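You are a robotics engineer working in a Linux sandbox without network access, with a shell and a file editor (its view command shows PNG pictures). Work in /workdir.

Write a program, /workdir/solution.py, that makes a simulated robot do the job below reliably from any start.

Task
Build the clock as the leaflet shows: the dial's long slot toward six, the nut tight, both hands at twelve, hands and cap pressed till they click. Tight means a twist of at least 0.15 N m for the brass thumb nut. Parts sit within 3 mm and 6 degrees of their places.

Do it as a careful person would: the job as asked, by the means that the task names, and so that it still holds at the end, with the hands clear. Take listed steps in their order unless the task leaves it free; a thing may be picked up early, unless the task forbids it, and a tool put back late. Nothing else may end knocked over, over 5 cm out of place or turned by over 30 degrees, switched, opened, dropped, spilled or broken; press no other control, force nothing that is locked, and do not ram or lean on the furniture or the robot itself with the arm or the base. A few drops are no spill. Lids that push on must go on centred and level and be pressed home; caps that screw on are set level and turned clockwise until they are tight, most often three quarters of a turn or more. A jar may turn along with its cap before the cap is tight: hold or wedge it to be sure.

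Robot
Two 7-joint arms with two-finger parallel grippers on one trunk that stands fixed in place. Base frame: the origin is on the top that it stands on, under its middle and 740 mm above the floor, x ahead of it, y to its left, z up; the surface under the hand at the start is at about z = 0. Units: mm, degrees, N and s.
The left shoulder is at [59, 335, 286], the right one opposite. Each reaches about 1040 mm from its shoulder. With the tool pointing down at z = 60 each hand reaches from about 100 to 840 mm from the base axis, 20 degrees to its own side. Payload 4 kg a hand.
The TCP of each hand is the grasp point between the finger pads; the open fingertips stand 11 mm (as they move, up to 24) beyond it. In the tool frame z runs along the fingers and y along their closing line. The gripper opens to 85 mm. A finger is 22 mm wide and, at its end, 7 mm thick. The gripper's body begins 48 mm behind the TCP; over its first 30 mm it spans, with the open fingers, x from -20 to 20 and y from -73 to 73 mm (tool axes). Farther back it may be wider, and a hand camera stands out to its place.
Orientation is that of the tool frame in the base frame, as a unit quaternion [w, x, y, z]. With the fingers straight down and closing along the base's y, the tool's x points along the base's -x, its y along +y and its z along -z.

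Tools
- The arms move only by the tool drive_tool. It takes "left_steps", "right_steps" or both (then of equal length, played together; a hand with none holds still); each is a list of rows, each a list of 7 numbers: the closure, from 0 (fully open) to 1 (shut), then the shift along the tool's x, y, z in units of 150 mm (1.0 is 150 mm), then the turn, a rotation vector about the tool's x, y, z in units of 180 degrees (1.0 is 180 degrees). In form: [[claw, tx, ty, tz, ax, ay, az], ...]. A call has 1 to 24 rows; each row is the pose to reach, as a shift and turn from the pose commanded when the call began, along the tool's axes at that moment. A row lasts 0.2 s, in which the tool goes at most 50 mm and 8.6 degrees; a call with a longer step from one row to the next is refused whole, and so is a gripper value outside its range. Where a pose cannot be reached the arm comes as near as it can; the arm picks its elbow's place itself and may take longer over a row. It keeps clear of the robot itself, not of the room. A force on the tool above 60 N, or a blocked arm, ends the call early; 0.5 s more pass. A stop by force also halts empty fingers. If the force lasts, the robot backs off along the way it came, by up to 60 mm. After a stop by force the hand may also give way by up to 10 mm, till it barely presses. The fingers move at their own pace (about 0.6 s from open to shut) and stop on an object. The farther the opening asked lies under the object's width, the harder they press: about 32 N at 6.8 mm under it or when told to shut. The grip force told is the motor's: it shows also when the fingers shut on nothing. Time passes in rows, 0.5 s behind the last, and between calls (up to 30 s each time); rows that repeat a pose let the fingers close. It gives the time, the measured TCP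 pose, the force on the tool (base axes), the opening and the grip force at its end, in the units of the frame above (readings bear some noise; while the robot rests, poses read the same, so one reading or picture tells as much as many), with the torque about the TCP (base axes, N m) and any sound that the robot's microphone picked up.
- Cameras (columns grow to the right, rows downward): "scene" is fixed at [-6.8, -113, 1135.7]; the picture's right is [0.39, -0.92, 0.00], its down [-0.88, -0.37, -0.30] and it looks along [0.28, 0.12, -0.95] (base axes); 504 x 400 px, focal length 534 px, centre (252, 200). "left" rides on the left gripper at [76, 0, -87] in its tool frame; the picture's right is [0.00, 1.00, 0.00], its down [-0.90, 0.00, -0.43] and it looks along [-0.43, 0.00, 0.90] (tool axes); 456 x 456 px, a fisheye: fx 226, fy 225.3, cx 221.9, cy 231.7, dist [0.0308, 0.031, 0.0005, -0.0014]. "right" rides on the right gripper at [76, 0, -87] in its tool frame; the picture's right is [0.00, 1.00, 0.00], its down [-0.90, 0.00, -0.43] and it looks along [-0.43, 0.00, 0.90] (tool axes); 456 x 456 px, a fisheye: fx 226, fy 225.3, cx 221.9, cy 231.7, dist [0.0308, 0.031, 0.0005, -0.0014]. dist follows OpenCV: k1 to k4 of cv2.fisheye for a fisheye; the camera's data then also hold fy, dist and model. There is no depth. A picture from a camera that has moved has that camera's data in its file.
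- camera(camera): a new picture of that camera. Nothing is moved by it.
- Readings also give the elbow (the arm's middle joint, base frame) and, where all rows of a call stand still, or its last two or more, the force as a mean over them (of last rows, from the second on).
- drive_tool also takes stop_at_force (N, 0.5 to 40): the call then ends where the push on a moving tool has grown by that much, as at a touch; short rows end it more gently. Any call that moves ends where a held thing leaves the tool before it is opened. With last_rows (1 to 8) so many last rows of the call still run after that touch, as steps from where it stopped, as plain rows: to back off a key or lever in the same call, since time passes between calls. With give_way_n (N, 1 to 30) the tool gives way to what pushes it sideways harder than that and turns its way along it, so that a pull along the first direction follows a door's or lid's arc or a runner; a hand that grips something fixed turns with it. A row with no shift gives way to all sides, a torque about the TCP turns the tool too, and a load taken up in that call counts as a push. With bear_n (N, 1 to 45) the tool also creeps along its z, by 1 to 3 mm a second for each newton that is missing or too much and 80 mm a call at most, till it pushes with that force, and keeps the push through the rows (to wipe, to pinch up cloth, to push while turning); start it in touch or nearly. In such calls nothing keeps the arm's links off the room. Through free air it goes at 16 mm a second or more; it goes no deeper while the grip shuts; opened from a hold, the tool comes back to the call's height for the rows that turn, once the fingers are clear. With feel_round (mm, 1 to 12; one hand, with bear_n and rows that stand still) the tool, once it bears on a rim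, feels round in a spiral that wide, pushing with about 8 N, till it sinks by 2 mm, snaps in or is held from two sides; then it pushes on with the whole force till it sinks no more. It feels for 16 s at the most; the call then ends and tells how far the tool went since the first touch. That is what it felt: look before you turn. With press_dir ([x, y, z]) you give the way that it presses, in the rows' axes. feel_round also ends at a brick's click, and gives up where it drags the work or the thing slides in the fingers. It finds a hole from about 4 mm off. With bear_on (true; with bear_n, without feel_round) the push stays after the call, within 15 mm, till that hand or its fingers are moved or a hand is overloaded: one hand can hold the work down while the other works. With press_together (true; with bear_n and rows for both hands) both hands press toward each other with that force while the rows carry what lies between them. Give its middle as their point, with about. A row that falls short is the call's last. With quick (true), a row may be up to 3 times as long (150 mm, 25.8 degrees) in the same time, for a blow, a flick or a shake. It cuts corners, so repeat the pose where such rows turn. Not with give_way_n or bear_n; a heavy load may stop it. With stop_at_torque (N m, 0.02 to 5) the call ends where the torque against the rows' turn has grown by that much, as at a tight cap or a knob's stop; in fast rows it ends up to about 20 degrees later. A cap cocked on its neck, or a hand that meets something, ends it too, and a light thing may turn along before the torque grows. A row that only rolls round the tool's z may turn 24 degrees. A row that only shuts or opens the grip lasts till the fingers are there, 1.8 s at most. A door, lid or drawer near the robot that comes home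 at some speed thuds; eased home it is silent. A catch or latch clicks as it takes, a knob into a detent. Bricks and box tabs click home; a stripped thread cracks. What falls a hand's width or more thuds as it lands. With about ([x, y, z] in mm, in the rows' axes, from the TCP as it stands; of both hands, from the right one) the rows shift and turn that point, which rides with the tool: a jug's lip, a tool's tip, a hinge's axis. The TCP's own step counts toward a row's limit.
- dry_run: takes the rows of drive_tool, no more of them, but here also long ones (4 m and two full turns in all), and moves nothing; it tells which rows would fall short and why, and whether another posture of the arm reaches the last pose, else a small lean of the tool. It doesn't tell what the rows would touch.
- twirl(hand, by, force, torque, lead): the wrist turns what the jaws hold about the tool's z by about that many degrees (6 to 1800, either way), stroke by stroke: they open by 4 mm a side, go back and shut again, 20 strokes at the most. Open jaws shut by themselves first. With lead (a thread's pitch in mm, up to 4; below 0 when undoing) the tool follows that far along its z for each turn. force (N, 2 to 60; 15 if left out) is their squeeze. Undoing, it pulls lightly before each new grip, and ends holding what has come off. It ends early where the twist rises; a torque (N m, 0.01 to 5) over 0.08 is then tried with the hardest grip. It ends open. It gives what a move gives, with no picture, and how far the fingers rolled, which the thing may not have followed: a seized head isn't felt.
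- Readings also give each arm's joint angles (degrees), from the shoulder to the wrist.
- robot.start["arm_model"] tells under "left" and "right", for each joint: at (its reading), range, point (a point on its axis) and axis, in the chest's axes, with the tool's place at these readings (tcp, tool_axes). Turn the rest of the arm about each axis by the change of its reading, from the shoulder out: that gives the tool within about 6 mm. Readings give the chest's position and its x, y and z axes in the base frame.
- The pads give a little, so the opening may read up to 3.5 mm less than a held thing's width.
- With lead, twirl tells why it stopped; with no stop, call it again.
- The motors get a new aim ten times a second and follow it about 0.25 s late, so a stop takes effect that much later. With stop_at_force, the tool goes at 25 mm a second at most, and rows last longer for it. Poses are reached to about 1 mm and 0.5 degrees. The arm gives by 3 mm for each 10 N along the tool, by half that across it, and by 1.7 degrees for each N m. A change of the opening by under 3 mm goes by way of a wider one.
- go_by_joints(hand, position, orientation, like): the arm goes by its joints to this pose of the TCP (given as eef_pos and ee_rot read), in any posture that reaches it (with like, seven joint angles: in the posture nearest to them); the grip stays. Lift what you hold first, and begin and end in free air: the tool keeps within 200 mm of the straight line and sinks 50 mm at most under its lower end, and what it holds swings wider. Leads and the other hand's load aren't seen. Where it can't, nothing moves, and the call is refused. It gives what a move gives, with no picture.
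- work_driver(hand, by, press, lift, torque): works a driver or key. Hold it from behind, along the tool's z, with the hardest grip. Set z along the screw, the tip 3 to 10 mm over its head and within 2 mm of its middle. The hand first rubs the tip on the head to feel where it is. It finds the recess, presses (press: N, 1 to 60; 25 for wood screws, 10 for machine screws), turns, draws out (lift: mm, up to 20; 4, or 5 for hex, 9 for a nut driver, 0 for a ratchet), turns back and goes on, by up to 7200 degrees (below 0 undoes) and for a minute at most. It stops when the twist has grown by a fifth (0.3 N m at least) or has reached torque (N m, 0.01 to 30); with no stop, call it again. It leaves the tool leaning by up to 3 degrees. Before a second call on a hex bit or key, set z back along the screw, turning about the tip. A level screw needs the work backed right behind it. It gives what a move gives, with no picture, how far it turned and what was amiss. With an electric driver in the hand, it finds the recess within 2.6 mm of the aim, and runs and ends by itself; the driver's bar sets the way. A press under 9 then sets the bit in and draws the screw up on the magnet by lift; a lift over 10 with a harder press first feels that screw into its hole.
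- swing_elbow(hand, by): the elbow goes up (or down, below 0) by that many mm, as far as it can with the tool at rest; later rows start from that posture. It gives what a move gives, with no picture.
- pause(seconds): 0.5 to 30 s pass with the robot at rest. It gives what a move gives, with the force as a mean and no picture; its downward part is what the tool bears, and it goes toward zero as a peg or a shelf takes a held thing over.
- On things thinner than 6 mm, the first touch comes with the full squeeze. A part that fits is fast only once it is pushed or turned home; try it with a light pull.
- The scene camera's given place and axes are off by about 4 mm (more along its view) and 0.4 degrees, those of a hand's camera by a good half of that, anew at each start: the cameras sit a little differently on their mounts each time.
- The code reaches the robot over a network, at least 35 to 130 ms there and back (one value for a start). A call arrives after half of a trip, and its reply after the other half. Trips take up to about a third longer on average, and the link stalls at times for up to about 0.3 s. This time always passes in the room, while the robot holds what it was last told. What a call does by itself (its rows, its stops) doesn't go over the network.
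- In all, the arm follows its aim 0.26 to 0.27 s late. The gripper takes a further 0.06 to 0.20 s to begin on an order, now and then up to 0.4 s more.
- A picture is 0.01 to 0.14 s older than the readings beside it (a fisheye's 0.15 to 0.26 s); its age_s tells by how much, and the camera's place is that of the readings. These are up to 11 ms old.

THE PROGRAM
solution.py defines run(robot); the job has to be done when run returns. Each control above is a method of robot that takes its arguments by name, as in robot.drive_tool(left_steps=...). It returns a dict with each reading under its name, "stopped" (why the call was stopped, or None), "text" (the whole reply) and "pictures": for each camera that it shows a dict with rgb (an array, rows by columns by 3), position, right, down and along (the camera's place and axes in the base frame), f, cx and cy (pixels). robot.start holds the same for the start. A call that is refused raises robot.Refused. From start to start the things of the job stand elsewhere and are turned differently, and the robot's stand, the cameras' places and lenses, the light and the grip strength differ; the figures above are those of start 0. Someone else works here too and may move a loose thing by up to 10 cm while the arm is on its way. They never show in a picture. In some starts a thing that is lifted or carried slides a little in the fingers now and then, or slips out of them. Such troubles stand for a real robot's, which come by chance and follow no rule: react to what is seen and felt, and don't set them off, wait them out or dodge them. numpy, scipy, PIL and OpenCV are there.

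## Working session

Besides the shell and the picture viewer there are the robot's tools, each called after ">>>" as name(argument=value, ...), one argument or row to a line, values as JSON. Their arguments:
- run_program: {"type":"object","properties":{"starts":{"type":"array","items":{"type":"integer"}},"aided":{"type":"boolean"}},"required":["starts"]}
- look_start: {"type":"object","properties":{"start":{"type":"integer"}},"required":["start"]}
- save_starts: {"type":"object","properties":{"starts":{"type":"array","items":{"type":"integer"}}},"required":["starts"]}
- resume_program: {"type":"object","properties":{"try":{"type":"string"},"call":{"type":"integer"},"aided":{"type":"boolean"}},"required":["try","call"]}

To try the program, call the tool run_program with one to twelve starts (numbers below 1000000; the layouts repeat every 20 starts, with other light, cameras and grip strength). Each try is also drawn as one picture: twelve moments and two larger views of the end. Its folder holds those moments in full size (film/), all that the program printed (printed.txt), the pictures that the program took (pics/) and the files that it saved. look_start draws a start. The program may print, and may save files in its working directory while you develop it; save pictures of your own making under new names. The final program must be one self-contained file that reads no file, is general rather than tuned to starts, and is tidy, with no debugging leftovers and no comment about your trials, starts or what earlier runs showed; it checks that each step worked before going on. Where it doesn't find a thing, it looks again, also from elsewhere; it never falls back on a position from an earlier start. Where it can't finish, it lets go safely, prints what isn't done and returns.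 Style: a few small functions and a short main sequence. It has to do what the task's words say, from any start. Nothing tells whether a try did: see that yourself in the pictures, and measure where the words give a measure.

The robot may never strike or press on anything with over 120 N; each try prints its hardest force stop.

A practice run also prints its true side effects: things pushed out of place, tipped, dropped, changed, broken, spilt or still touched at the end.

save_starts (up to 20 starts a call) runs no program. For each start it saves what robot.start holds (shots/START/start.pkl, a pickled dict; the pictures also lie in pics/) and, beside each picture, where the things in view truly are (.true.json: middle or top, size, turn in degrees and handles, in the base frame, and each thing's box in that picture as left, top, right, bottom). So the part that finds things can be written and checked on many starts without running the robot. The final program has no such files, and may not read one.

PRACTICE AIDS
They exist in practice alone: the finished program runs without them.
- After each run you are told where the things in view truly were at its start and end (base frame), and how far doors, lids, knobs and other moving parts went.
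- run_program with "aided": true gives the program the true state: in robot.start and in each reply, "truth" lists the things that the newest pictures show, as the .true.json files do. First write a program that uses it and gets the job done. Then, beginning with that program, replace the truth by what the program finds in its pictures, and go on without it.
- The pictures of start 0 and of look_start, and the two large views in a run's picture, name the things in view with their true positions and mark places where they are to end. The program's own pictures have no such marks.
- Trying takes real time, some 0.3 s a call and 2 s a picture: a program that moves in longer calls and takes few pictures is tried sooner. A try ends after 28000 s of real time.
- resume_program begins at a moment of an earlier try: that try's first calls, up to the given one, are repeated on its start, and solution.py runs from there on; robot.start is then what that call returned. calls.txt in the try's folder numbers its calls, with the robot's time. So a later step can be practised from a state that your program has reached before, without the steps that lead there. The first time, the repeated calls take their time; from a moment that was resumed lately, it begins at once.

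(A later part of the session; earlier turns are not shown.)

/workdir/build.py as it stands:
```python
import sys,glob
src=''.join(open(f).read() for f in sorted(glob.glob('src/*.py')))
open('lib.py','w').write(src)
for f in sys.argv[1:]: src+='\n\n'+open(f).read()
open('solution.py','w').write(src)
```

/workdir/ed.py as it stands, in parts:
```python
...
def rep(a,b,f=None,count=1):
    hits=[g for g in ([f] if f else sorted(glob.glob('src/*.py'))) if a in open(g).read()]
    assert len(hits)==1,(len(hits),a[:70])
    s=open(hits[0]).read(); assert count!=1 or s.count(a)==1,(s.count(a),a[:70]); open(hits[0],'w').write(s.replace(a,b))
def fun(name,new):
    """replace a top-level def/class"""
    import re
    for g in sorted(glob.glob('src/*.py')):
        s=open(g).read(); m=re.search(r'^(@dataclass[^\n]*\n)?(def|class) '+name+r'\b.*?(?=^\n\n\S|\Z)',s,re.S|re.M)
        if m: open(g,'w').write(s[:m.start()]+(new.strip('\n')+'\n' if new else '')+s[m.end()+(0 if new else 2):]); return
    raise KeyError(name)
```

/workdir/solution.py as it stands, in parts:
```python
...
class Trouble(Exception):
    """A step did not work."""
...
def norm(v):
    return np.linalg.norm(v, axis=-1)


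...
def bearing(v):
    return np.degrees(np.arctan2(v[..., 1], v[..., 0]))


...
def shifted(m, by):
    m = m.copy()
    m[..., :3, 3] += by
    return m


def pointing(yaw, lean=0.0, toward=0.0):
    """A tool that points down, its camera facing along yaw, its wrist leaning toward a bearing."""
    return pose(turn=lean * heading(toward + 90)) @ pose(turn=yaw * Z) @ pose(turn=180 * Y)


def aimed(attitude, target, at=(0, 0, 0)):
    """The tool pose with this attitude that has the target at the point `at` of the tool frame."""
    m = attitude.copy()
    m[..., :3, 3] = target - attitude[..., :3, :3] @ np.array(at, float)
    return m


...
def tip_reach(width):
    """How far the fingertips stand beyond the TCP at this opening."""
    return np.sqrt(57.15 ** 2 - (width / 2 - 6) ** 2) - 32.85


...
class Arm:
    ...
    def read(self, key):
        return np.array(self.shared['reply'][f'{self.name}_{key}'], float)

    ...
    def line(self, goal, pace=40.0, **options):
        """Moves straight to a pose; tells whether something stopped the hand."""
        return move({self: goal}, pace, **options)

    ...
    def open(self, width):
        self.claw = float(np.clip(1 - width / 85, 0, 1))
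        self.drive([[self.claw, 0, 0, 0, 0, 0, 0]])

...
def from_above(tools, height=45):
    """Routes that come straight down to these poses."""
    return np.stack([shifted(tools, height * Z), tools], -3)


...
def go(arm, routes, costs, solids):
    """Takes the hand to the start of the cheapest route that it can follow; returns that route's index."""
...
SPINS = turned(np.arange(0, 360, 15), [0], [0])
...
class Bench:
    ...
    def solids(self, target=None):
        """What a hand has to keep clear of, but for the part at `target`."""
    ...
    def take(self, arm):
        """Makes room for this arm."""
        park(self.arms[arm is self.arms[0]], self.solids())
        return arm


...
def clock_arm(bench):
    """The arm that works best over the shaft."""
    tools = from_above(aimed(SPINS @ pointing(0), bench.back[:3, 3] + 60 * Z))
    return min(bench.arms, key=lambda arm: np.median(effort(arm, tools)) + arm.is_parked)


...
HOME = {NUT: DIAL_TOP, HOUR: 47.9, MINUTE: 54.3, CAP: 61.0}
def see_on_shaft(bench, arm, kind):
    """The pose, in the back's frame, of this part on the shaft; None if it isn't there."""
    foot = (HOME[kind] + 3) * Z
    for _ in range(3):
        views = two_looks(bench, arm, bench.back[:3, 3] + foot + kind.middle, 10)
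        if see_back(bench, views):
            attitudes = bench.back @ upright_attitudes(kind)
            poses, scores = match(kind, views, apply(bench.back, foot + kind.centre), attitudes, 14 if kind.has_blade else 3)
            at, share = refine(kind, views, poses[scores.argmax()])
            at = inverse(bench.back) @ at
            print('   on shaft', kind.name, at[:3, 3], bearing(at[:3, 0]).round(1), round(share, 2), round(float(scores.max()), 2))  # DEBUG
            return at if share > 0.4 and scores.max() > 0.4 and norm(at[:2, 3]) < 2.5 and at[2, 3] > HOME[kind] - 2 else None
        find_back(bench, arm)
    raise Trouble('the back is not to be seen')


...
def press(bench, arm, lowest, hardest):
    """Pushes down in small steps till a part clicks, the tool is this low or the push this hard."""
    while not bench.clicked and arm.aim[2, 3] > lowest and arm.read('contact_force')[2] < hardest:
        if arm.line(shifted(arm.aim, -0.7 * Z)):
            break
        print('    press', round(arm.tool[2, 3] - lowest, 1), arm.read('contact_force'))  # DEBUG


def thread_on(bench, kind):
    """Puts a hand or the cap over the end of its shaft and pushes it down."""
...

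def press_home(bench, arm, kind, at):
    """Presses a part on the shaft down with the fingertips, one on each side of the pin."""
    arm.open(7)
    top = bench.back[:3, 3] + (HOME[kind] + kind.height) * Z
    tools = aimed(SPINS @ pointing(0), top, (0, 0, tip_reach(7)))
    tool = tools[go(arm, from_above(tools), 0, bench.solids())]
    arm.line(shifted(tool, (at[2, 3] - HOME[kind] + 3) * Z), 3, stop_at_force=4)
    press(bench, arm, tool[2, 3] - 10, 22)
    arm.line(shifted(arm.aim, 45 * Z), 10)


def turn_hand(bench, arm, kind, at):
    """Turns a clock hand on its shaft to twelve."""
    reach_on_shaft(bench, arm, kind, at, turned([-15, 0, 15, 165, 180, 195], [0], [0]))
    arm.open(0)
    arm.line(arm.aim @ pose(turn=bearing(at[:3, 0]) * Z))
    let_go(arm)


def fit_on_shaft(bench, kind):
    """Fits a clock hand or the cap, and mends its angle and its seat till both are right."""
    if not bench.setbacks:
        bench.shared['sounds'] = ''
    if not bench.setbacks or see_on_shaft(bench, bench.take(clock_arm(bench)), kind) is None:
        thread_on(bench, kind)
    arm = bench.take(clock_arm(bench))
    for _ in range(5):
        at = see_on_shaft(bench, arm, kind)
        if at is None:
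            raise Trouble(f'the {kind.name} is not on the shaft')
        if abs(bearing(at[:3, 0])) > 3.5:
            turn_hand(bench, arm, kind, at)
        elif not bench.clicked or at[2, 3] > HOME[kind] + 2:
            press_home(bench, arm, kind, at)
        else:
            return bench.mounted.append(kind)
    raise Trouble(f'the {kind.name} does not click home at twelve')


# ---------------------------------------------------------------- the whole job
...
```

```bash
cd /workdir && cat src/g_bench.py src/i_steps.py
```

```text
# ---------------------------------------------------------------- what lies where

BOARD_TOP, DIMPLE_FLOOR, SHAFT_TOP = 12.0, 9.0, 66.5
LOOKING_WIDTH = 30
KINDS = (NUT, ORANGE, BLUE_BEAD, GREEN, HOUR, MINUTE, CAP)


@dataclass(eq=False)
class Sighting:
    """A patch in a part's colour and size, and how many pictures show it there."""
    kind: Kind
    point: np.ndarray
    views: list
    count: int = 1

    @cached_property
    def likeness(self):
        showing = [view for view in self.views if view.shows(view.project(self.point))]
        nearest = sorted(showing, key=lambda view: norm(view.origin - self.point))[:2]
        return match(self.kind, nearest, self.point, upright_attitudes(self.kind)[::2], 14)[1].max()


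def patches(view, kinds):
    """The kind and the middle, as if it lay on the table, of each patch that may be a part."""
    reach = 1.35 * view.origin[2]
    points, rgb, shown = plan_view(view, view.origin * [1, 1, 0] + 10 * Z, reach, 1.2)
    shown &= norm((points - view.origin)[..., :2]) < reach
    for kind in kinds:
        mask = cv2.morphologyEx((kind.coloured(rgb) & shown).astype(np.uint8), cv2.MORPH_CLOSE, np.ones((3, 3)))
        for contour in cv2.findContours(mask, cv2.RETR_LIST, cv2.CHAIN_APPROX_NONE)[0]:
            middle, sides, _ = cv2.minAreaRect(points[contour[:, 0, 1], contour[:, 0, 0], :2].astype(np.float32))
            length = kind.points[:, 0].max() + kind.radius
            if 0.55 * length < max(sides) < length + 1.5 * kind.height + 8 and 0.7 < min(sides) / kind.radius < 3.6:
                yield kind, np.array([*middle, 10])


class Bench:
    """The two arms, what they have seen, and how far the clock is built."""

    def __init__(self, robot):
        self.shared = {'reply': robot.start, 'sounds': ''}
        self.arms = [Arm(robot, name, self.shared) for name in ('left', 'right')]
        self.back = self.dial = self.stand = None
        self.dial_is_on = False
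        self.filled, self.mounted = [], []
        self.overviews, self.sightings = [], []
        self.setbacks = 0

    @property
    def clicked(self):
        """Whether a part has snapped home since the sounds were cleared, and has not come off again."""
        return self.shared['sounds'].rfind('snap') > self.shared['sounds'].rfind('pop')

    def back_outline(self, view, at):
        return back_outline(view, at, self.filled)

    def on_back(self, point):
        return np.inf if self.back is None else norm(point[:2] - self.back[:2, 3])

    def floor(self, point):
        """The height of the clock at this place; 0 beside it."""
        if self.dial_is_on and self.on_back(point) < DIAL_RADIUS:
            return DIAL_TOP
        return BACK_TOP if self.on_back(point) < BACK_RADIUS else 0.0

    def solids(self, target=None):
        """What a hand has to keep clear of, but for the part at `target`."""
        solids = list(ROBOT_SOLIDS)
        if self.back is not None:
            centre = self.back[:3, 3]
            solids += [solid(centre, BACK_TOP, radius=BACK_RADIUS + 2),
                       solid(centre, DIAL_TOP, radius=DIAL_RADIUS + 1 if self.dial_is_on else 24)]
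            solids += [solid(apply(self.back, SOCKETS[hour]), 36, radius=11) for hour in self.filled]
            if target is None or self.on_back(target) > 5:
                solids += [solid(centre, SHAFT_TOP + 8, radius=9), solid(centre, 48, radius=13)]
                solids += [solid(apply(self.back, 36 * X), 60, (36, 0), 6, bearing(self.back[:3, 0]))] * (HOUR in self.mounted)
        if self.stand is not None:
            solids += [solid(self.stand, 44, radius=32)]
            solids += [solid(self.dial[:3, 3], apply(self.dial, DISC)[:, 2].max() + 4, radius=DIAL_RADIUS + 2)] * (not self.dial_is_on)
            far = max(self.stand[0] + 100, 0 if target is None else target[0] + (11 if self.setbacks % 2 else 24))
            solids += [solid((far + step + 500, 0), top, (500, 2000)) for step, top in ((0, 75), (55, 150), (100, 330))]
        return solids + [solid(s.point, s.kind.height + BOARD_TOP * (s.kind not in NUMERALS) + 1, radius=s.kind.radius + 3)
                         for s in self.sightings if s.count > 1 and not s.kind.has_blade
                         and (target is None or norm(s.point[:2] - target[:2]) > 16)]

    def is_built_in(self, point):
        """Whether a patch here belongs to the clock itself."""
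        x, y, _ = apply(inverse(self.back), point)
        on_shaft = np.hypot(x, y) < 30 or (HOUR in self.mounted and -20 < x < 85 and abs(y) < 25)
        return (on_shaft or np.hypot(x - BACK_RADIUS - 12, y) < 16
                or any(np.hypot(*(SOCKETS[hour, :2] - (x, y))) < 14 for hour in self.filled))

    def notice(self, views, centre=np.zeros(3), radius=2000):
        """Renews the sightings about a point from new pictures."""
        def covered(point):
            return norm(point[:2] - centre[:2]) < radius and any(view.shows(view.project(point)) for view in views)

        fresh = []
        for view in views:
            for kind, point in patches(view, [kind for kind in KINDS if kind not in self.mounted]):
                raised = (view.hit(view.project(point), z + 6) for z in (DIAL_TOP, BACK_TOP))
                point = next((p for p in raised if self.floor(p) + 7 > p[2]), point)
                if not covered(point) or self.is_built_in(point) or distance_to(ROBOT_SOLIDS, point[None])[0] < -8:
                    continue
                same = next((s for s in fresh if s.kind is kind and norm(s.point - point) < 16), None)
                if same is None:
                    fresh.append(Sighting(kind, point, views))
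                else:
                    same.count += 1
                    same.point += (point - same.point) / same.count
        self.sightings = [s for s in self.sightings if not covered(s.point)] + fresh

    def forget(self, point, radius=20):
        self.sightings = [s for s in self.sightings if norm(s.point[:2] - point[:2]) > radius]

    def take(self, arm):
        """Makes room for this arm."""
        park(self.arms[arm is self.arms[0]], self.solids())
        return arm


def boards(views, centre, half, step):
    """Solids for the cells about a point in which most pictures show wood."""
    votes = 0
    for view in views:
        points, rgb, shown = plan_view(view, centre * [1, 1, 0] + BOARD_TOP * Z, half, step)
        votes = votes + shown * np.where((warmth(rgb) > 0.08) & ~is_red(rgb), 2, -3)
    return [solid(point, BOARD_TOP, (step / 2, step / 2)) for point in points[votes > 0]]


def survey(bench):
    """Pictures of the whole table, from somewhat other places each time."""
    bench.overviews = []
    for arm, places in zip(bench.arms, ([(170, 470), (380, 330), (130, 130), (380, 30)],
                                        [(130, -560), (350, -570), (380, -300), (170, -150)])):
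        bench.take(arm).open(LOOKING_WIDTH)
        for place in places + CHANCE.uniform(-30, 30, (4, 2)):
            bench.overviews.append(look_at(arm, np.append(place, 0), bench.solids(), [(50, 0, 220)]))


def two_looks(bench, arm, point, farther=0, others=(), across=None):
    """Two close pictures of a point, from different sides."""
    views = list(others)
    for _ in range(2):
        views.append(look_at(arm, point, bench.solids(), CLOSE + farther * Z, views, across))
    return views[-2:]


def nearest_arm(bench, point):
    """The arm that looks at a point with the least ado."""
    return min(bench.arms, key=lambda arm: abs(norm(point - arm.shoulder) - 520) + 200 * (arm.side * point[1] < -150)
               + 100 * arm.is_parked)


def clock_arm(bench):
    """The arm that works best over the shaft."""
    tools = from_above(aimed(SPINS @ pointing(0), bench.back[:3, 3] + 60 * Z))
    return min(bench.arms, key=lambda arm: np.median(effort(arm, tools)) + arm.is_parked)


def find_back(bench, arm):
    """Finds the back anew, with its twelve, when it is no longer where it was."""
    for _ in range(5):
        target = bench.back[:3, 3] + CHANCE.uniform(-40, 40, 3) * [1, 1, 0]
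        view = look_at(arm, target, bench.solids(), [(*CHANCE.uniform((40, -40), (80, 40)), 200)])
        rough = sight_back([view], bench.filled)
        if rough is not None:
            bench.back, lead = turned_to_twelve([view], rough)
            if lead > 0.15:
                return
    raise Trouble('the back is not to be seen')


def see_back(bench, views):
    """Corrects the back's pose from close pictures; tells whether it is about where it was."""
    at, share = fit_pose(views, bench.back_outline, bench.back, FLAT, reaches=(6, 4, 2, 1.5))
    print('   back', at[:2, 3], bearing(at[:3, 0]).round(1), round(share, 2))  # DEBUG
    if share > 0.47:
        bench.back = at
    return share > 0.47


def find_dial(bench):
    """Notes roughly where the pictures of the whole table show the dial."""
    dial = spot_dial(bench.overviews, np.array([300, -250, 0]), 480, 4)
    if dial is None:
        raise Trouble('the dial is not to be seen')
    bench.dial = dial


def get_bearings(bench):
    """Finds the back and the dial, corrects both cameras on the back, and notes where the small parts lie."""
    survey(bench)
    bench.back = sight_back(bench.overviews, bench.filled)
    if bench.back is None:
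        raise Trouble('the back is not to be seen')
    find_dial(bench)
    bench.stand = bench.dial[:3, 3]
    for arm in bench.arms[::-1]:
        if not any(calibrate(bench, arm) for _ in range(3)):
            raise Trouble('the back is not seen well')
    bench.notice(bench.overviews)


def calibrate(bench, arm):
    """Corrects a camera's mount from pictures of the back; tells whether that worked."""
    views = look_around(bench.take(arm), bench.back[:3, 3] + BACK_TOP * Z, bench.solids())
    rough = sight_back(views[-2:], bench.filled)
    if rough is not None:
        arm.mount[:] = 0
        at, share = fit_pose(views, bench.back_outline, rough, (*FLAT, 3, 3, 3, 0.25, 0.25, 0.1), reaches=(8, 6, 4, 2, 1.5))
        bench.back, lead = turned_to_twelve(views, at)
        print('   cal', arm.name, arm.mount.round(2).tolist(), bench.back[:2, 3], bearing(bench.back[:3, 0]).round(1), round(share, 2), round(lead, 2))  # DEBUG
        if share > 0.72 and lead > 0.1:
            return True
        arm.mount[:] = 0
    find_back(bench, arm)
    return False


# ---------------------------------------------------------------- the dial

CRADLE_WIDTH, CRADLE_DEPTH = 66, 7
STAND_TOP, THREAD_TOP = 36.0, 47.0


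def cradle(side, lean, gap=0.0):
    """The pose, from the dial's foot, of an open hand whose finger edges take its rim from one side.

    Leaning fingers reach under the dial and bear it; upright ones pinch a dial that lies flat.
    """
    touch = heading(side) * (np.sqrt(DIAL_RADIUS ** 2 - CRADLE_WIDTH ** 2 / 4) + gap)
    if lean:
        return aimed(pointing(side, lean, side), touch, (11, 0, tip_reach(CRADLE_WIDTH) - CRADLE_DEPTH))
    return aimed(pointing(side + 180), touch, (-11, 0, tip_reach(CRADLE_WIDTH) + 0.8))


@dataclass
class Cradle:
    """Both hands about the dial: each one's side and lean, and how far they stand off its rim."""
    hands: dict
    gap: float = 0.0

    def poses(self, at, more=0.0):
        return {arm: at @ cradle(side, lean, self.gap + more) for arm, (side, lean) in self.hands.items()}

    @property
    def squeeze(self):
        left, right = self.hands
        return (left.read('contact_force') - right.read('contact_force')) @ unit(left.tool[:3, 3] - right.tool[:3, 3])

    @property
    def hang(self):
        """How far the fingers reach under the dial."""
        return max(heading(lean)[:2] @ (CRADLE_DEPTH, 22) for _, lean in self.hands.values())


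def dial_stops(bench, start, turn):
    """The poses through which the cradle goes, from above the dial's stand down to the back."""
    end = level(*bench.back[:2, 3], turn)
    return np.array([shifted(start, 60 * Z), start, shifted(end, 90 * Z), shifted(end, 40 * Z)])


def choose_cradle(bench, start, wanted, views):
    """The best way to hold the dial, and by how much to turn it on the way."""
    options = grid(range(0, 205, 5), (0, 15, 22, 30, 37))
    skew = np.abs(options[:, None, 0] - options[:, 0])
    solids = [s for s in bench.solids() if s[4] != DIAL_RADIUS + 2] + boards(views, start[:3, 3], 112, 8)
    sides = [options, options + (180, 0)]
    poses = [np.array([cradle(*option, 5) for option in side]) for side in sides]
    costs = np.where(options[:, 1], options[:, 1] / 5, 12) + np.abs(options[:, 0] - 105) / 30
    costs = [costs + crowding(start @ hand, CRADLE_WIDTH, solids, 0) + CHANCE.random(len(options)) * bench.setbacks
             for hand in poses]
    turns = np.array([np.clip(wanted, -30, 30), 0, -20, 20, -40, 40, -60, 60, -80, 80])
    totals = []
    for turn in turns:
        left, right = (effort(arm, dial_stops(bench, start, turn) @ hand[:, None]) + cost
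                       for arm, hand, cost in zip(bench.arms, poses, costs))
        totals.append(left[:, None] + right + np.where(skew <= 20, skew / 3, np.inf) + abs(turn) / 8 + 3 * (turn != wanted))
    if not np.isfinite(np.min(totals)):
        raise Trouble('the hands have no room beside the dial')
    k, *picks = np.unravel_index(np.argmin(totals), np.shape(totals))
    return Cradle({arm: side[i] for arm, side, i in zip(bench.arms, sides, picks)}), turns[k]


def see_dial(bench, arm, near):
    """The pose of the dial that lies about here, or None; and the two pictures taken of it."""
    views = two_looks(bench, arm, near, 45)
    return measure_dial(views, near), views


def is_on_shaft(bench, dial):
    return dial is not None and norm(dial[:3, 3] - bench.back[:3, 3] - HUB_TOP * Z) < 4


def resting_pose(bench, dial):
    """The dial's pose without its turn about its axis, and at the height of what it lies flat on."""
    at = pose(dial[:3, 3], unit(np.cross(Z, dial[:3, 2])) * tilt_of(dial))
    floors = np.array([0, BOARD_TOP, BACK_TOP, STAND_TOP]) - at[2, 3]
    return shifted(at, min(floors, key=abs) * Z * (tilt_of(at) < 1 and np.abs(floors).min() < 3))


def close_cradle(bench, hands, start, turn):
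    """Brings both hands down beside the dial and together till they bear on its rim."""
    for arm in bench.arms[::-1]:
        arm.open(CRADLE_WIDTH)
        route = [hands.poses(stop, 35 * (k == 0))[arm] for k, stop in enumerate(dial_stops(bench, start, turn))]
        go(arm, [route], 0, bench.solids())
    move(hands.poses(start @ pose(20 * Z), 8), 15, stop_at_force=6)
    move(hands.poses(start, 8), 2, stop_at_force=4)
    if any(arm.miss(goal) > 3 for arm, goal in hands.poses(start, 8).items()):
        raise Trouble('the fingers met something beside the dial')
    for hands.gap in np.arange(1.5, -8, -0.7):
        move(hands.poses(start), 4)
        if hands.squeeze > 11:
            return
    raise Trouble('the dial is not between the hands')


def carry_dial(hands, start, end):
    """Takes the cradle to another pose, in steps so short that its hands stay as far apart."""
    change = inverse(start) @ end
    for share in np.linspace(0, 1, 2 + int(norm(turn_of(change)) / 8))[1:]:
        move(hands.poses(start @ pose(change[:3, 3] * share, turn_of(change) * share)), 15)
    print('   squeeze', hands.squeeze)  # DEBUG
    if hands.squeeze < 3:
        raise Trouble('the dial slipped from the hands')


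def line_up_dial(bench, hands, at, grip):
    """Holds the dial over the shaft and measures both; returns the cradle's pose that centres it."""
    for _ in range(4):
        above = level(*bench.back[:2, 3], bearing(at[:3, 0]), SHAFT_TOP + 10)
        carry_dial(hands, at, shifted(above, 10 * Z))
        carry_dial(hands, above, above)
        views = [arm.look() for arm in bench.arms]
        held, share = fit_pose(views, dial_outline, above @ grip, (5, 5, 1, 1, 1, 5), reaches=(6, 4, 2, 1.5))
        print('   held dial', held[:3, 3] - above[:3, 3], turn_of(held), round(share, 2))  # DEBUG
        for view in views:
            view.blank(view.free, apply(held, DISC * 1.02))
        if see_back(bench, views):
            error = wrap(bearing(bench.back[:3, 0]) - bearing(held[:3, 0]))
            centre = bench.back[:3, 3] + above[:3, 3] - held[:3, 3]
            return level(*centre[:2], bearing(above[:3, 0]) + error * (abs(error) < 8))
        at = shifted(above, 50 * Z)
        carry_dial(hands, above, at)
        found = sight_back([arm.look() for arm in bench.arms], [])
        if found is not None:
            bench.back = found @ level(0, 0, 30 * np.round(bearing((inverse(found) @ bench.back)[:3, 0]) / 30))
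    raise Trouble('the back is not to be seen under the dial')


def fit_dial(bench):
    """Lifts the dial from its stand with both hands and lets it down over the shaft."""
    if bench.setbacks:
        find_dial(bench)
    dial, views = see_dial(bench, bench.take(nearest_arm(bench, bench.dial[:3, 3])), bench.dial[:3, 3])
    if dial is None:
        raise Trouble('the dial is not where it was')
    bench.dial, bench.dial_is_on = dial, is_on_shaft(bench, dial)
    if bench.dial_is_on:
        return
    start = resting_pose(bench, dial)
    bench.notice(views, start[:3, 3], 160)
    hands, turn = choose_cradle(bench, start, wrap(bearing(bench.back[:3, 0]) - bearing(dial[:3, 0])), views)
    print('   cradle', list(hands.hands.values()), turn)  # DEBUG
    close_cradle(bench, hands, start, turn)
    move(hands.poses(shifted(start, 14 * Z)), 4)
    way = [shifted(start, 14 * Z), shifted(start, 45 * Z), level(*start[:2, 3], 0, 90), level(*bench.back[:2, 3], turn, 90)]
    for here, there in itertools.pairwise(way):
        carry_dial(hands, here, there)
    seat = line_up_dial(bench, hands, way[-1], aimed(inverse(start) @ dial, np.zeros(3)))
    move(hands.poses(shifted(seat, (SHAFT_TOP + 4) * Z)), 4)
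    offset = lower(hands.poses(shifted(seat, (THREAD_TOP - 3) * Z)), 1.2, 4, 1)
    if offset is not None:
        seat = shifted(seat, offset + max(HUB_TOP, BACK_TOP + hands.hang + 1) * Z)
        move(hands.poses(seat), 1, stop_at_force=4)
    seat = bench.arms[0].aim @ inverse(hands.poses(np.eye(4))[bench.arms[0]])
    move(hands.poses(seat, 2.5), 1)
    open_both(bench)
    move(hands.poses(shifted(seat, 3 * Z), 12), 3)
    move(hands.poses(shifted(seat, 80 * Z), 35), 20)
    arm = bench.take(clock_arm(bench))
    find_back(bench, arm)
    dial_error(bench, arm)
    bench.dial_is_on = True


def open_both(bench):
    for arm in bench.arms:
        arm.claw = 0.0
    drive({arm: [[0] * 7] for arm in bench.arms})


def dial_error(bench, arm):
    """By how much the dial on the shaft has to turn to have its long slot toward six."""
    dial, views = see_dial(bench, arm, bench.back[:3, 3] + HUB_TOP * Z)
    if not see_back(bench, views):
        find_back(bench, arm)
        dial, views = see_dial(bench, arm, bench.back[:3, 3] + HUB_TOP * Z)
        see_back(bench, views)
    if not is_on_shaft(bench, dial):
        raise Trouble('the dial is not on the shaft')
    return wrap(bearing(bench.back[:3, 0]) - bearing(dial[:3, 0]))


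def spin_dial(bench, arm, by):
    """Turns the dial on the shaft with two fingertips."""
    arm.open(CRADLE_WIDTH)
    face = bench.back[:3, 3] + DIAL_TOP * Z
    tools = aimed(SPINS @ pointing(0), face, (0, 0, tip_reach(CRADLE_WIDTH)))
    routes = np.stack([shifted(tools, 40 * Z), tools @ pose(turn=-by / 2 * Z), tools @ pose(turn=-by * Z)], 1)
    tool = tools[go(arm, routes, 0, bench.solids())]
    arm.line(shifted(tool, 4 * Z), 10, stop_at_force=5)
    arm.line(shifted(tool, -4 * Z), 0.5, stop_at_force=3)
    arm.line(shifted(arm.aim, -1.7 * Z))
    print('   spin', round(by, 1), arm.tool[2, 3] - tool[2, 3], arm.read('contact_force'))  # DEBUG
    arm.line(arm.aim @ pose(turn=-by * Z))
    print('   spun', arm.read('contact_force'), arm.read('ft_torque'))  # DEBUG
    arm.line(shifted(arm.aim, 40 * Z), 10)


def set_dial(bench):
    """Turns the dial till its long slot points to six."""
    arm = bench.take(clock_arm(bench))
    for _ in range(8):
        error = dial_error(bench, arm)
        if abs(error) < 2:
            return
        spin_dial(bench, arm, np.clip(error + np.sign(error), -80, 80))
    raise Trouble('the dial does not turn to its place')
```

```bash
cd /workdir && cat src/h_handle.py; cat t/h.py; cat lg.sh
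```

```text
# ---------------------------------------------------------------- picking and setting down

SLACK = 11
AROUND = np.vstack([np.zeros(3), circle(1, 0, 6), circle(2, 0, 12), np.zeros(3), circle(1.4, 0, 7), circle(3, 0, 16)])


@dataclass
class Part:
    """A loose part as measured, the height of what it rests on, and the solids about it."""
    kind: Kind
    pose: np.ndarray
    floor: float
    solids: list


@dataclass
class Held:
    """A part in the fingers, its pose in the tool frame, and their opening when they took it."""
    kind: Kind
    grip: np.ndarray
    width: float


def settled(bench, kind, views, at):
    """A measured pose made to agree with what the part rests on, and that thing's height."""
    lowest = apply(at, kind.points)[:, 2].min()
    floor = bench.floor(at[:3, 3]) or BOARD_TOP * (lowest > 5.5)
    foot = DIMPLE_FLOOR if kind in NUMERALS and floor == BOARD_TOP else floor
    if kind in NUMERALS and norm((apply(bench.back, SOCKETS) - at[:3, 3])[:, :2]).min() < 3:
        foot = SOCKET_FLOOR
    if tilt_of(at) < 1 and abs(lowest - foot) < 6:
        return refine(kind, views, shifted(at, (foot - at[2, 3]) * Z), rise=0.01)[0], floor
    if tilt_of(at) > 1 and not kind.has_blade:
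        at = aimed(turned([bearing(at[:3, 2])], [tilt_of(at)], [0])[0], apply(at, kind.middle), kind.middle)
    return shifted(at, np.clip(floor - lowest, -2, 3) * Z), floor


def has_glint(views, at):
    """Whether a standing bead's upper end gleams, as its dome does and its flat foot doesn't."""
    disc = grid(*[np.arange(-6, 6.1, 0.5)] * 2, [18])
    points = apply(at, disc[norm(disc[:, :2]) < 5.6])
    whites = [sample(view.rgb, view.project(points)).min(-1) for view in views]
    return any(white.max() > min(np.median(white) + 15, 240) for white in whites)


def which_way_round(bench, arm, kind, at, views):
    """A bead's pose with its dome at the right end."""
    middle, flipped = apply(at, kind.middle), at @ pose(kind.height * Z, 180 * X)
    if 30 < tilt_of(at) < 150:
        views = two_looks(bench, arm, middle, across=at[:3, 2])
        fits = [refine(kind, views, guess, tipping=10) for guess in (at, flipped)]
        print('   ends', [round(float(f[1]), 2) for f in fits], [abs(90 - angle_between(v.origin - middle, at[:3, 2])).round() for v in views])  # DEBUG
        return max(fits, key=lambda fit: fit[1])[0]
    up, down = sorted((at, flipped), key=tilt_of)
    return up if has_glint(views, up) or has_glint(two_looks(bench, arm, middle, others=views), up) else down


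def inspect(bench, kind, point):
    """Measures the part of this kind that lies about here; None if there is none."""
    arm = bench.take(nearest_arm(bench, point))
    if abs(arm.width - LOOKING_WIDTH) > 8:
        arm.open(LOOKING_WIDTH)
    views = two_looks(bench, arm, point)
    at = measure(kind, views, point)
    print('   saw', kind.name, arm.name, point.round(), None if at is None else (at[:3, 3].round(1), tilt_of(at).round()), [tuple(map(float, d)) for d in DEBUG[-4:] if len(d) == 3 and np.isscalar(d[0])]); DEBUG.clear()  # DEBUG
    bench.notice(views, point, 140)
    if at is None:
        bench.sightings = [s for s in bench.sightings if s.kind is not kind or norm(s.point - point) > 12]
        return None
    if kind in NUMERALS:
        at = which_way_round(bench, arm, kind, at, views)
    at, floor = settled(bench, kind, views, at)
    middle = apply(at, kind.middle)
    bench.forget(middle)
    wood = [cell for cell in boards(views, middle, 48, 4) if norm(cell[:2] - middle[:2]) > kind.radius + 2]
    return Part(kind, at, floor, bench.solids(middle) + wood)


def strays(bench, kind):
    """The places on the dial that look most like this part."""
    arm, centre = bench.take(clock_arm(bench)), bench.back[:3, 3] + DIAL_TOP * Z + kind.middle
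    views = two_looks(bench, arm, centre, 45)
    poses, scores = match(kind, views, centre, upright_attitudes(kind)[::2], 60, 0)
    return [Sighting(kind, apply(poses[scores.argmax()], kind.centre), views)]


def find_part(bench, kind):
    """Looks closely at the likeliest places of a part, and over the whole table again if it is at none."""
    def promise(sighting):
        on_clock = sighting.likeness > 0.5 and bench.floor(sighting.point) > 0
        return sighting.likeness + 0.3 * on_clock + 0.06 * bench.setbacks * CHANCE.random()

    for _ in range(3):
        for _ in range(5):
            best = max((s for s in bench.sightings if s.kind is kind and s.likeness > 0.38), key=promise, default=None)
            if best is None:
                break
            bench.sightings.remove(best)
            part = inspect(bench, kind, best.point)
            if part:
                return part
        survey(bench)
        bench.notice(bench.overviews)
        bench.sightings += strays(bench, kind)
    raise Trouble(f'no {kind.name} is to be found')


def grasp(spin, lean, height, slide, width):
    """A tool pose in a part's frame: the edge of the fingertips crosses the part's axis at this height."""
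    return aimed(pointing(spin, lean, spin), height * Z, (-slide, 0, tip_reach(width)))


def working_grasps(kind):
    """Grasps with which a part can be fitted: tool poses in its frame, their widths and their costs."""
    for spin, lean in itertools.product(range(0, 360, 15), [0] if kind is NUT else [0, 12, -12, 24, -24]):
        over_blade = kind.has_blade and abs(wrap(spin, 180)) > 20
        height = kind.tips + 1.3 * over_blade + 5 * np.sin(np.radians(abs(lean)))
        cost = abs(lean) / 4 + 3 * over_blade + kind.has_blade * abs(spin - 180) / 45
        yield grasp(spin, lean, height, 6 * np.sign(lean), 2 * kind.radius), 2 * kind.radius, cost


def righting_grasps(kind):
    """Grasps that serve to stand a part up."""
    for spin, lean, share, slide in itertools.product(range(0, 360, 15), (0, 15, -15, 25, -25, 35, -35, 45, -45, 55, -55),
                                                      (0.2, 0.35, 0.5), (-6, -3, 0, 3, 6)):
        if not kind.has_blade or abs(wrap(spin, 180)) < 20:
            yield grasp(spin, lean, share * kind.height, slide, 2 * kind.radius), 2 * kind.radius, 6 * share + abs(slide) / 4
    if kind.has_blade:
        yield from side_grasps(kind)


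def side_grasps(kind):
    """Grasps of a part that lies on its side: by its two faces, and across its axis."""
    for spin, slide in itertools.product(range(0, 360, 15), (-6, 0, 6)):
        options = [(pose(turn=spin * Z) @ pose(turn=side * X), kind.height) for side in (90, -90)]
        options += [(pointing(spin, lean, spin), 2 * kind.radius) for lean in (70, -70, 90, -90, 110, -110)] * (not kind.has_blade)
        for attitude, width in options:
            yield aimed(attitude, kind.middle, (slide, 0, tip_reach(width) - 3.5)), width, abs(slide) / 4


def choose_grasps(bench, arm, part, grasps, seats, seat_costs):
    """For one arm, the cost of each grasp with which to bring a part to one of the seats."""
    grasps, widths, costs = grasps
    tools, totals = part.pose @ grasps, np.full(len(costs), np.inf)
    usable = np.flatnonzero(np.isfinite(costs) & (arm.side * tools[:, 1, 3] > -360))
    if len(usable):
        reach = costs[usable] + effort(arm, from_above(tools[usable]))
        for i in usable[np.argsort(reach)][:min(np.isfinite(reach).sum(), 120)]:
            drops, seat = seats @ grasps[i], seats[0, :3, 3]
            drop_costs = seat_costs + crowding(drops, widths[i] + SLACK, bench.solids(seat), bench.floor(seat) - 1)
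            best = np.argsort(drop_costs)[:48]
            totals[i] = costs[i] + (drop_costs[best] + effort(arm, from_above(drops[best]))).min()
    return totals


def pick(bench, part, grasps, seats, seat_costs):
    """Picks a part up so that it can be brought to one of the seats.

    Returns the arm that holds it, or None where no grasp serves.
    """
    grasps, widths, costs = map(np.array, zip(*grasps))
    tools = part.pose @ grasps
    costs = costs + lean_of(tools) / 15 + 10 * np.abs(tools[:, 2, 1]) + CHANCE.random(len(costs)) * 2 * bench.setbacks
    for width in set(widths):
        costs[widths == width] += crowding(tools[widths == width], width + SLACK, part.solids, part.floor)
    totals = {arm: choose_grasps(bench, arm, part, (grasps, widths, costs), seats, seat_costs) for arm in bench.arms}
    least = {arm: (totals[arm] + effort(arm, from_above(tools))).min() + arm.is_parked for arm in totals}
    arm = min(least, key=least.get)
    if not np.isfinite(least[arm]):
        return None
    i = go(bench.take(arm), from_above(tools), totals[arm], part.solids)
    print('   pick', arm.name, 'lean', lean_of(tools[i]).round(), 'yaw', bearing(-tools[i, :3, 0]).round(), 'cost', totals[arm][i].round(1))  # DEBUG
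    take_hold(arm, part, tools[i], widths[i])
    arm.line(shifted(arm.aim, max(seats[0, 2, 3] + 32 - part.floor, 45) * Z), 10)
    check_hold(arm)
    return arm


def take_hold(arm, part, tool, width):
    """Comes straight down to a pose and shuts the fingers on a part that is this wide."""
    arm.open(width + SLACK)
    arm.line(shifted(tool, 22 * Z), 15, stop_at_force=5)
    if arm.line(tool, 2, stop_at_force=4) and arm.miss(tool) > 2:
        raise Trouble(f'the fingers met something beside the {part.kind.name}')
    arm.open(0)
    print('   width', arm.width, width)  # DEBUG
    if abs(arm.width - width) > 3.5:
        raise Trouble(f'the {part.kind.name} is not in the fingers')
    grip = inverse(arm.tool) @ part.pose
    grip[1, 3] -= apply(grip, part.kind.middle)[1]
    arm.held = Held(part.kind, grip, arm.width)


def check_hold(arm):
    if abs(arm.width - arm.held.width) > 2:
        raise Trouble(f'the {arm.held.kind.name} slipped in the fingers')


def let_go(arm, rise=45):
    arm.held = None
    arm.open(arm.width + 9)
    arm.line(shifted(arm.aim, rise * Z), 10)


def free_spots(bench, kind, point):
    """The two best places on the bare table, in both arms' reach, for a part from here; and the solids about."""
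    spots = grid(np.arange(130, 480, 20), np.arange(-260, 261, 20), [0])
    spots = spots[np.all([np.abs(norm((spots - arm.shoulder)[:, :2]) - 490) < 200 for arm in bench.arms], 0)]
    solids = bench.solids() + boards(bench.overviews, np.array([300, 0, 0]), 340, 12)
    room = np.minimum(distance_to(solids, spots), distance_to(ROBOT_SOLIDS, spots + 100 * Z) - 70)
    way = norm(spots - point)
    luck = 8 * bench.setbacks * CHANCE.random(len(spots))
    return spots[np.argsort(way / 20 + 15 * (way < 40) + luck - np.minimum(room, 45 + kind.span))[:2]], solids


def resting_places(bench, kind, at):
    """Poses at which to let go of a part so that it falls upright or at least gets nearer to that; and their costs."""
    axis, tilt = unit(np.cross(at[:3, 2] + 1e-3 * X, Z)), tilt_of(at)
    topples = np.degrees(np.arctan(2 * kind.radius / kind.height))
    tilts = {share * (topples - 12): 12 * share for share in (0, 0.4, 0.8) if share * topples <= tilt}
    tilts |= {90: 20} if tilt > 120 else {tilt: 30} if tilt > 20 else {}
    spots, solids = free_spots(bench, kind, at[:3, 3])
    seats, costs = [], []
    for left, drop, spot in itertools.product(tilts, (1.5, 4, 7), spots):
        poses = aimed(SPINS @ pose(turn=(tilt - left) * axis) @ aimed(at, np.zeros(3)), spot, kind.middle)
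        seats.append(shifted(poses, (drop - apply(poses[0], kind.points)[:, 2].min()) * Z))
        costs.append(tilts[left] + drop + np.maximum(20 - distance_to(solids, apply(seats[-1], kind.points)).min(1), 0))
    return np.concatenate(seats), np.concatenate(costs)


def set_down(bench, arm, seats, costs):
    """Puts the held part down at one of these poses, and notes it there."""
    kind, tools = arm.held.kind, seats @ inverse(arm.held.grip)
    costs = costs + lean_of(tools) / 15 + crowding(tools, arm.width + 9, bench.solids(), -0.7)
    i = go(arm, from_above(tools), costs, bench.solids())
    print('   down', arm.name, seats[i, :3, 3], 'tilt', tilt_of(seats[i]).round(), 'lean', lean_of(tools[i]).round())  # DEBUG
    arm.line(shifted(tools[i], 10 * Z), 15, stop_at_force=5)
    arm.line(tools[i], 1, stop_at_force=3)
    arm.held = None
    arm.open(arm.width + 14)
    arm.line(shifted(arm.aim @ pose(-20 * Z), 35 * Z), 8)
    bench.sightings.append(Sighting(kind, apply(seats[i], kind.centre), [], 2))
    bench.sightings[-1].likeness = 1


def fetch(bench, kind, seats):
    """Gets a part into a hand that can bring it to one of these poses on the back; returns that arm.

    A part that lies badly is first stood up on the bare table.
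    """
    for _ in range(5):
        part = find_part(bench, kind)
        arm = tilt_of(part.pose) < 20 and pick(bench, part, working_grasps(kind), bench.back @ seats, 0)
        if arm:
            return arm
        places = resting_places(bench, kind, part.pose)
        arm = pick(bench, part, righting_grasps(kind), *places) or pick(bench, part, side_grasps(kind), *places)
        if not arm:
            raise Trouble(f'the {kind.name} cannot be grasped where it lies')
        set_down(bench, arm, *places)
    raise Trouble(f'the {kind.name} will not stand')


def line_up(bench, arm, seats, hover):
    """Holds a part over its seat and measures both in one picture; returns the tool pose that seats it."""
    held = arm.held
    for _ in range(3):
        tools, seat = bench.back @ seats @ inverse(held.grip), apply(bench.back, seats[0, :3, 3])
        off_centre = norm((apply(tools, CAMERA[None])[:, 0] - bench.back[:3, 3])[:, :2])
        costs = off_centre / 40 + crowding(shifted(tools, 4 * Z), arm.width + 9, bench.solids(seat), bench.floor(seat))
        i = go(arm, from_above(tools, hover), costs, bench.solids())
        check_hold(arm)
        view = arm.look()
        if see_back(bench, [view]):
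            seen, share = measure_held(held.kind, view, held.grip)
            print('   held', held.kind.name, seen[:3, 3] - held.grip[:3, 3], turn_of(seen @ inverse(held.grip)), round(share, 2))  # DEBUG
            if share > 0.48 and abs(apply(seen, held.kind.middle)[1]) < 2.3:
                held.grip = seen
            return bench.back @ seats[i] @ inverse(held.grip)
        find_back(bench, arm)
    raise Trouble('the back is not to be seen')


def lower(goals, step, force, slack):
    """Lowers a held part to these poses of the hands, and tries a little to each side where it is stopped.

    Returns the offset with which it came within `slack` of the goal, or None.
    """
    def short():
        return np.mean([arm.tool[2, 3] - goal[2, 3] for arm, goal in goals.items()])

    height = short()
    for offset in AROUND * step:
        move({arm: shifted(goal, offset + height * Z) for arm, goal in goals.items()}, 4)
        move({arm: shifted(goal, offset) for arm, goal in goals.items()}, force / 6, stop_at_force=force)
        print('   lower', offset[:2], round(short(), 1), *[(a.tool[:2, 3] - goals[a][:2, 3], a.read('contact_force')) for a in goals])  # DEBUG
        if short() < slack:
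            return offset
        height = short() + 2
        move({arm: shifted(goal, offset + height * Z) for arm, goal in goals.items()}, 3)
    return None
import builtins, time
np.set_printoptions(precision=1,suppress=True,linewidth=160)
_log=open('log.txt','a')
def print(*a):
    builtins.print(*a,file=_log,flush=True)
    if str(a[0]).startswith(('Trouble','Not done','The clock')): builtins.print(*a, f'[cpu {time.process_time():.0f}]')
def tr(a,key): print([(t['name'],t['centre'],t['yaw'],t['tilt']) for t in a.shared['reply'].get('truth',[]) if key in t['name']])
#!/bin/bash
# compact log
grep -v -E '^   (back|squeeze|width|twirl|spot|held dial)|^    press|~ drive_tool None stopped in row' $1/log.txt | sed -E 's/np.float64//g; s/array//g; s/ +/ /g' | cut -c1-${2:-170}
```

```bash
cd /workdir && cat ed.py && cat > /tmp/e.py <<'EOF'
exec(open('ed.py').read())
rep("norm(at[:2, 3]) < 2.5 and at[2, 3] > HOME[kind] - 2 else None", "norm(at[:2, 3]) < 3 and at[2, 3] > HOME[kind] - 5 else None")
fun('press_home', '''def press_home(bench, arm, kind, at):
    """Presses a part on the shaft down with the fingertips, one on each side of the pin; tells whether it is home."""
    arm.open(7)
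    top = bench.back[:3, 3] + (HOME[kind] + kind.height) * Z
    tools = aimed(SPINS @ pointing(0), top, (0, 0, tip_reach(7)))
    tool = tools[go(arm, from_above(tools), 0, bench.solids())]
    arm.line(shifted(tool, (max(at[2, 3] - HOME[kind], 0) + 4) * Z), 3, stop_at_force=4)
    bench.shared['sounds'] = ''
    press(bench, arm, tool[2, 3] - 10, 16)
    home = bench.clicked or (arm.read('contact_force')[2] > 14 and arm.tool[2, 3] < tool[2, 3] + 1)
    arm.line(shifted(arm.aim, 45 * Z), 10)
    return home
''')
fun('fit_on_shaft', '''def fit_on_shaft(bench, kind):
    """Fits a clock hand or the cap, and mends its angle and its seat till both are right."""
    if not bench.setbacks:
        bench.shared['sounds'] = ''
    if not bench.setbacks or see_on_shaft(bench, bench.take(clock_arm(bench)), kind) is None:
        thread_on(bench, kind)
    arm, home = bench.take(clock_arm(bench)), False
    for _ in range(6):
        at = see_on_shaft(bench, arm, kind)
        if at is None:
            raise Trouble(f'the {kind.name} is not on the shaft')
        if abs(bearing(at[:3, 0])) > 3.5:
            turn_hand(bench, arm, kind, at)
            home = False
        elif home or (bench.clicked and at[2, 3] < HOME[kind] + 3.5):
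            return bench.mounted.append(kind)
        else:
            home = press_home(bench, arm, kind, at)
    raise Trouble(f'the {kind.name} does not click home at twelve')
''')
EOF
python3 -c "exec(open('/tmp/e.py').read())" && python3 build.py t/h.py && python3 -c "import ast;ast.parse(open('solution.py').read())" && wc solution.py && ls runs | tail -12
```

```text
import glob
def rep(a,b,f=None,count=1):
    hits=[g for g in ([f] if f else sorted(glob.glob('src/*.py'))) if a in open(g).read()]
    assert len(hits)==1,(len(hits),a[:70])
    s=open(hits[0]).read(); assert count!=1 or s.count(a)==1,(s.count(a),a[:70]); open(hits[0],'w').write(s.replace(a,b))
def fun(name,new):
    """replace a top-level def/class"""
    import re
    for g in sorted(glob.glob('src/*.py')):
        s=open(g).read(); m=re.search(r'^(@dataclass[^\n]*\n)?(def|class) '+name+r'\b.*?(?=^\n\n\S|\Z)',s,re.S|re.M)
        if m: open(g,'w').write(s[:m.start()]+(new.strip('\n')+'\n' if new else '')+s[m.end()+(0 if new else 2):]); return
    raise KeyError(name)
 1987 11557 90927 solution.py
029_start6
030_start0
031_start0
032_start0
033_start20
033_start21
033_start22
033_start24
033_start26
033_start28
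033_start35
033_start37
```

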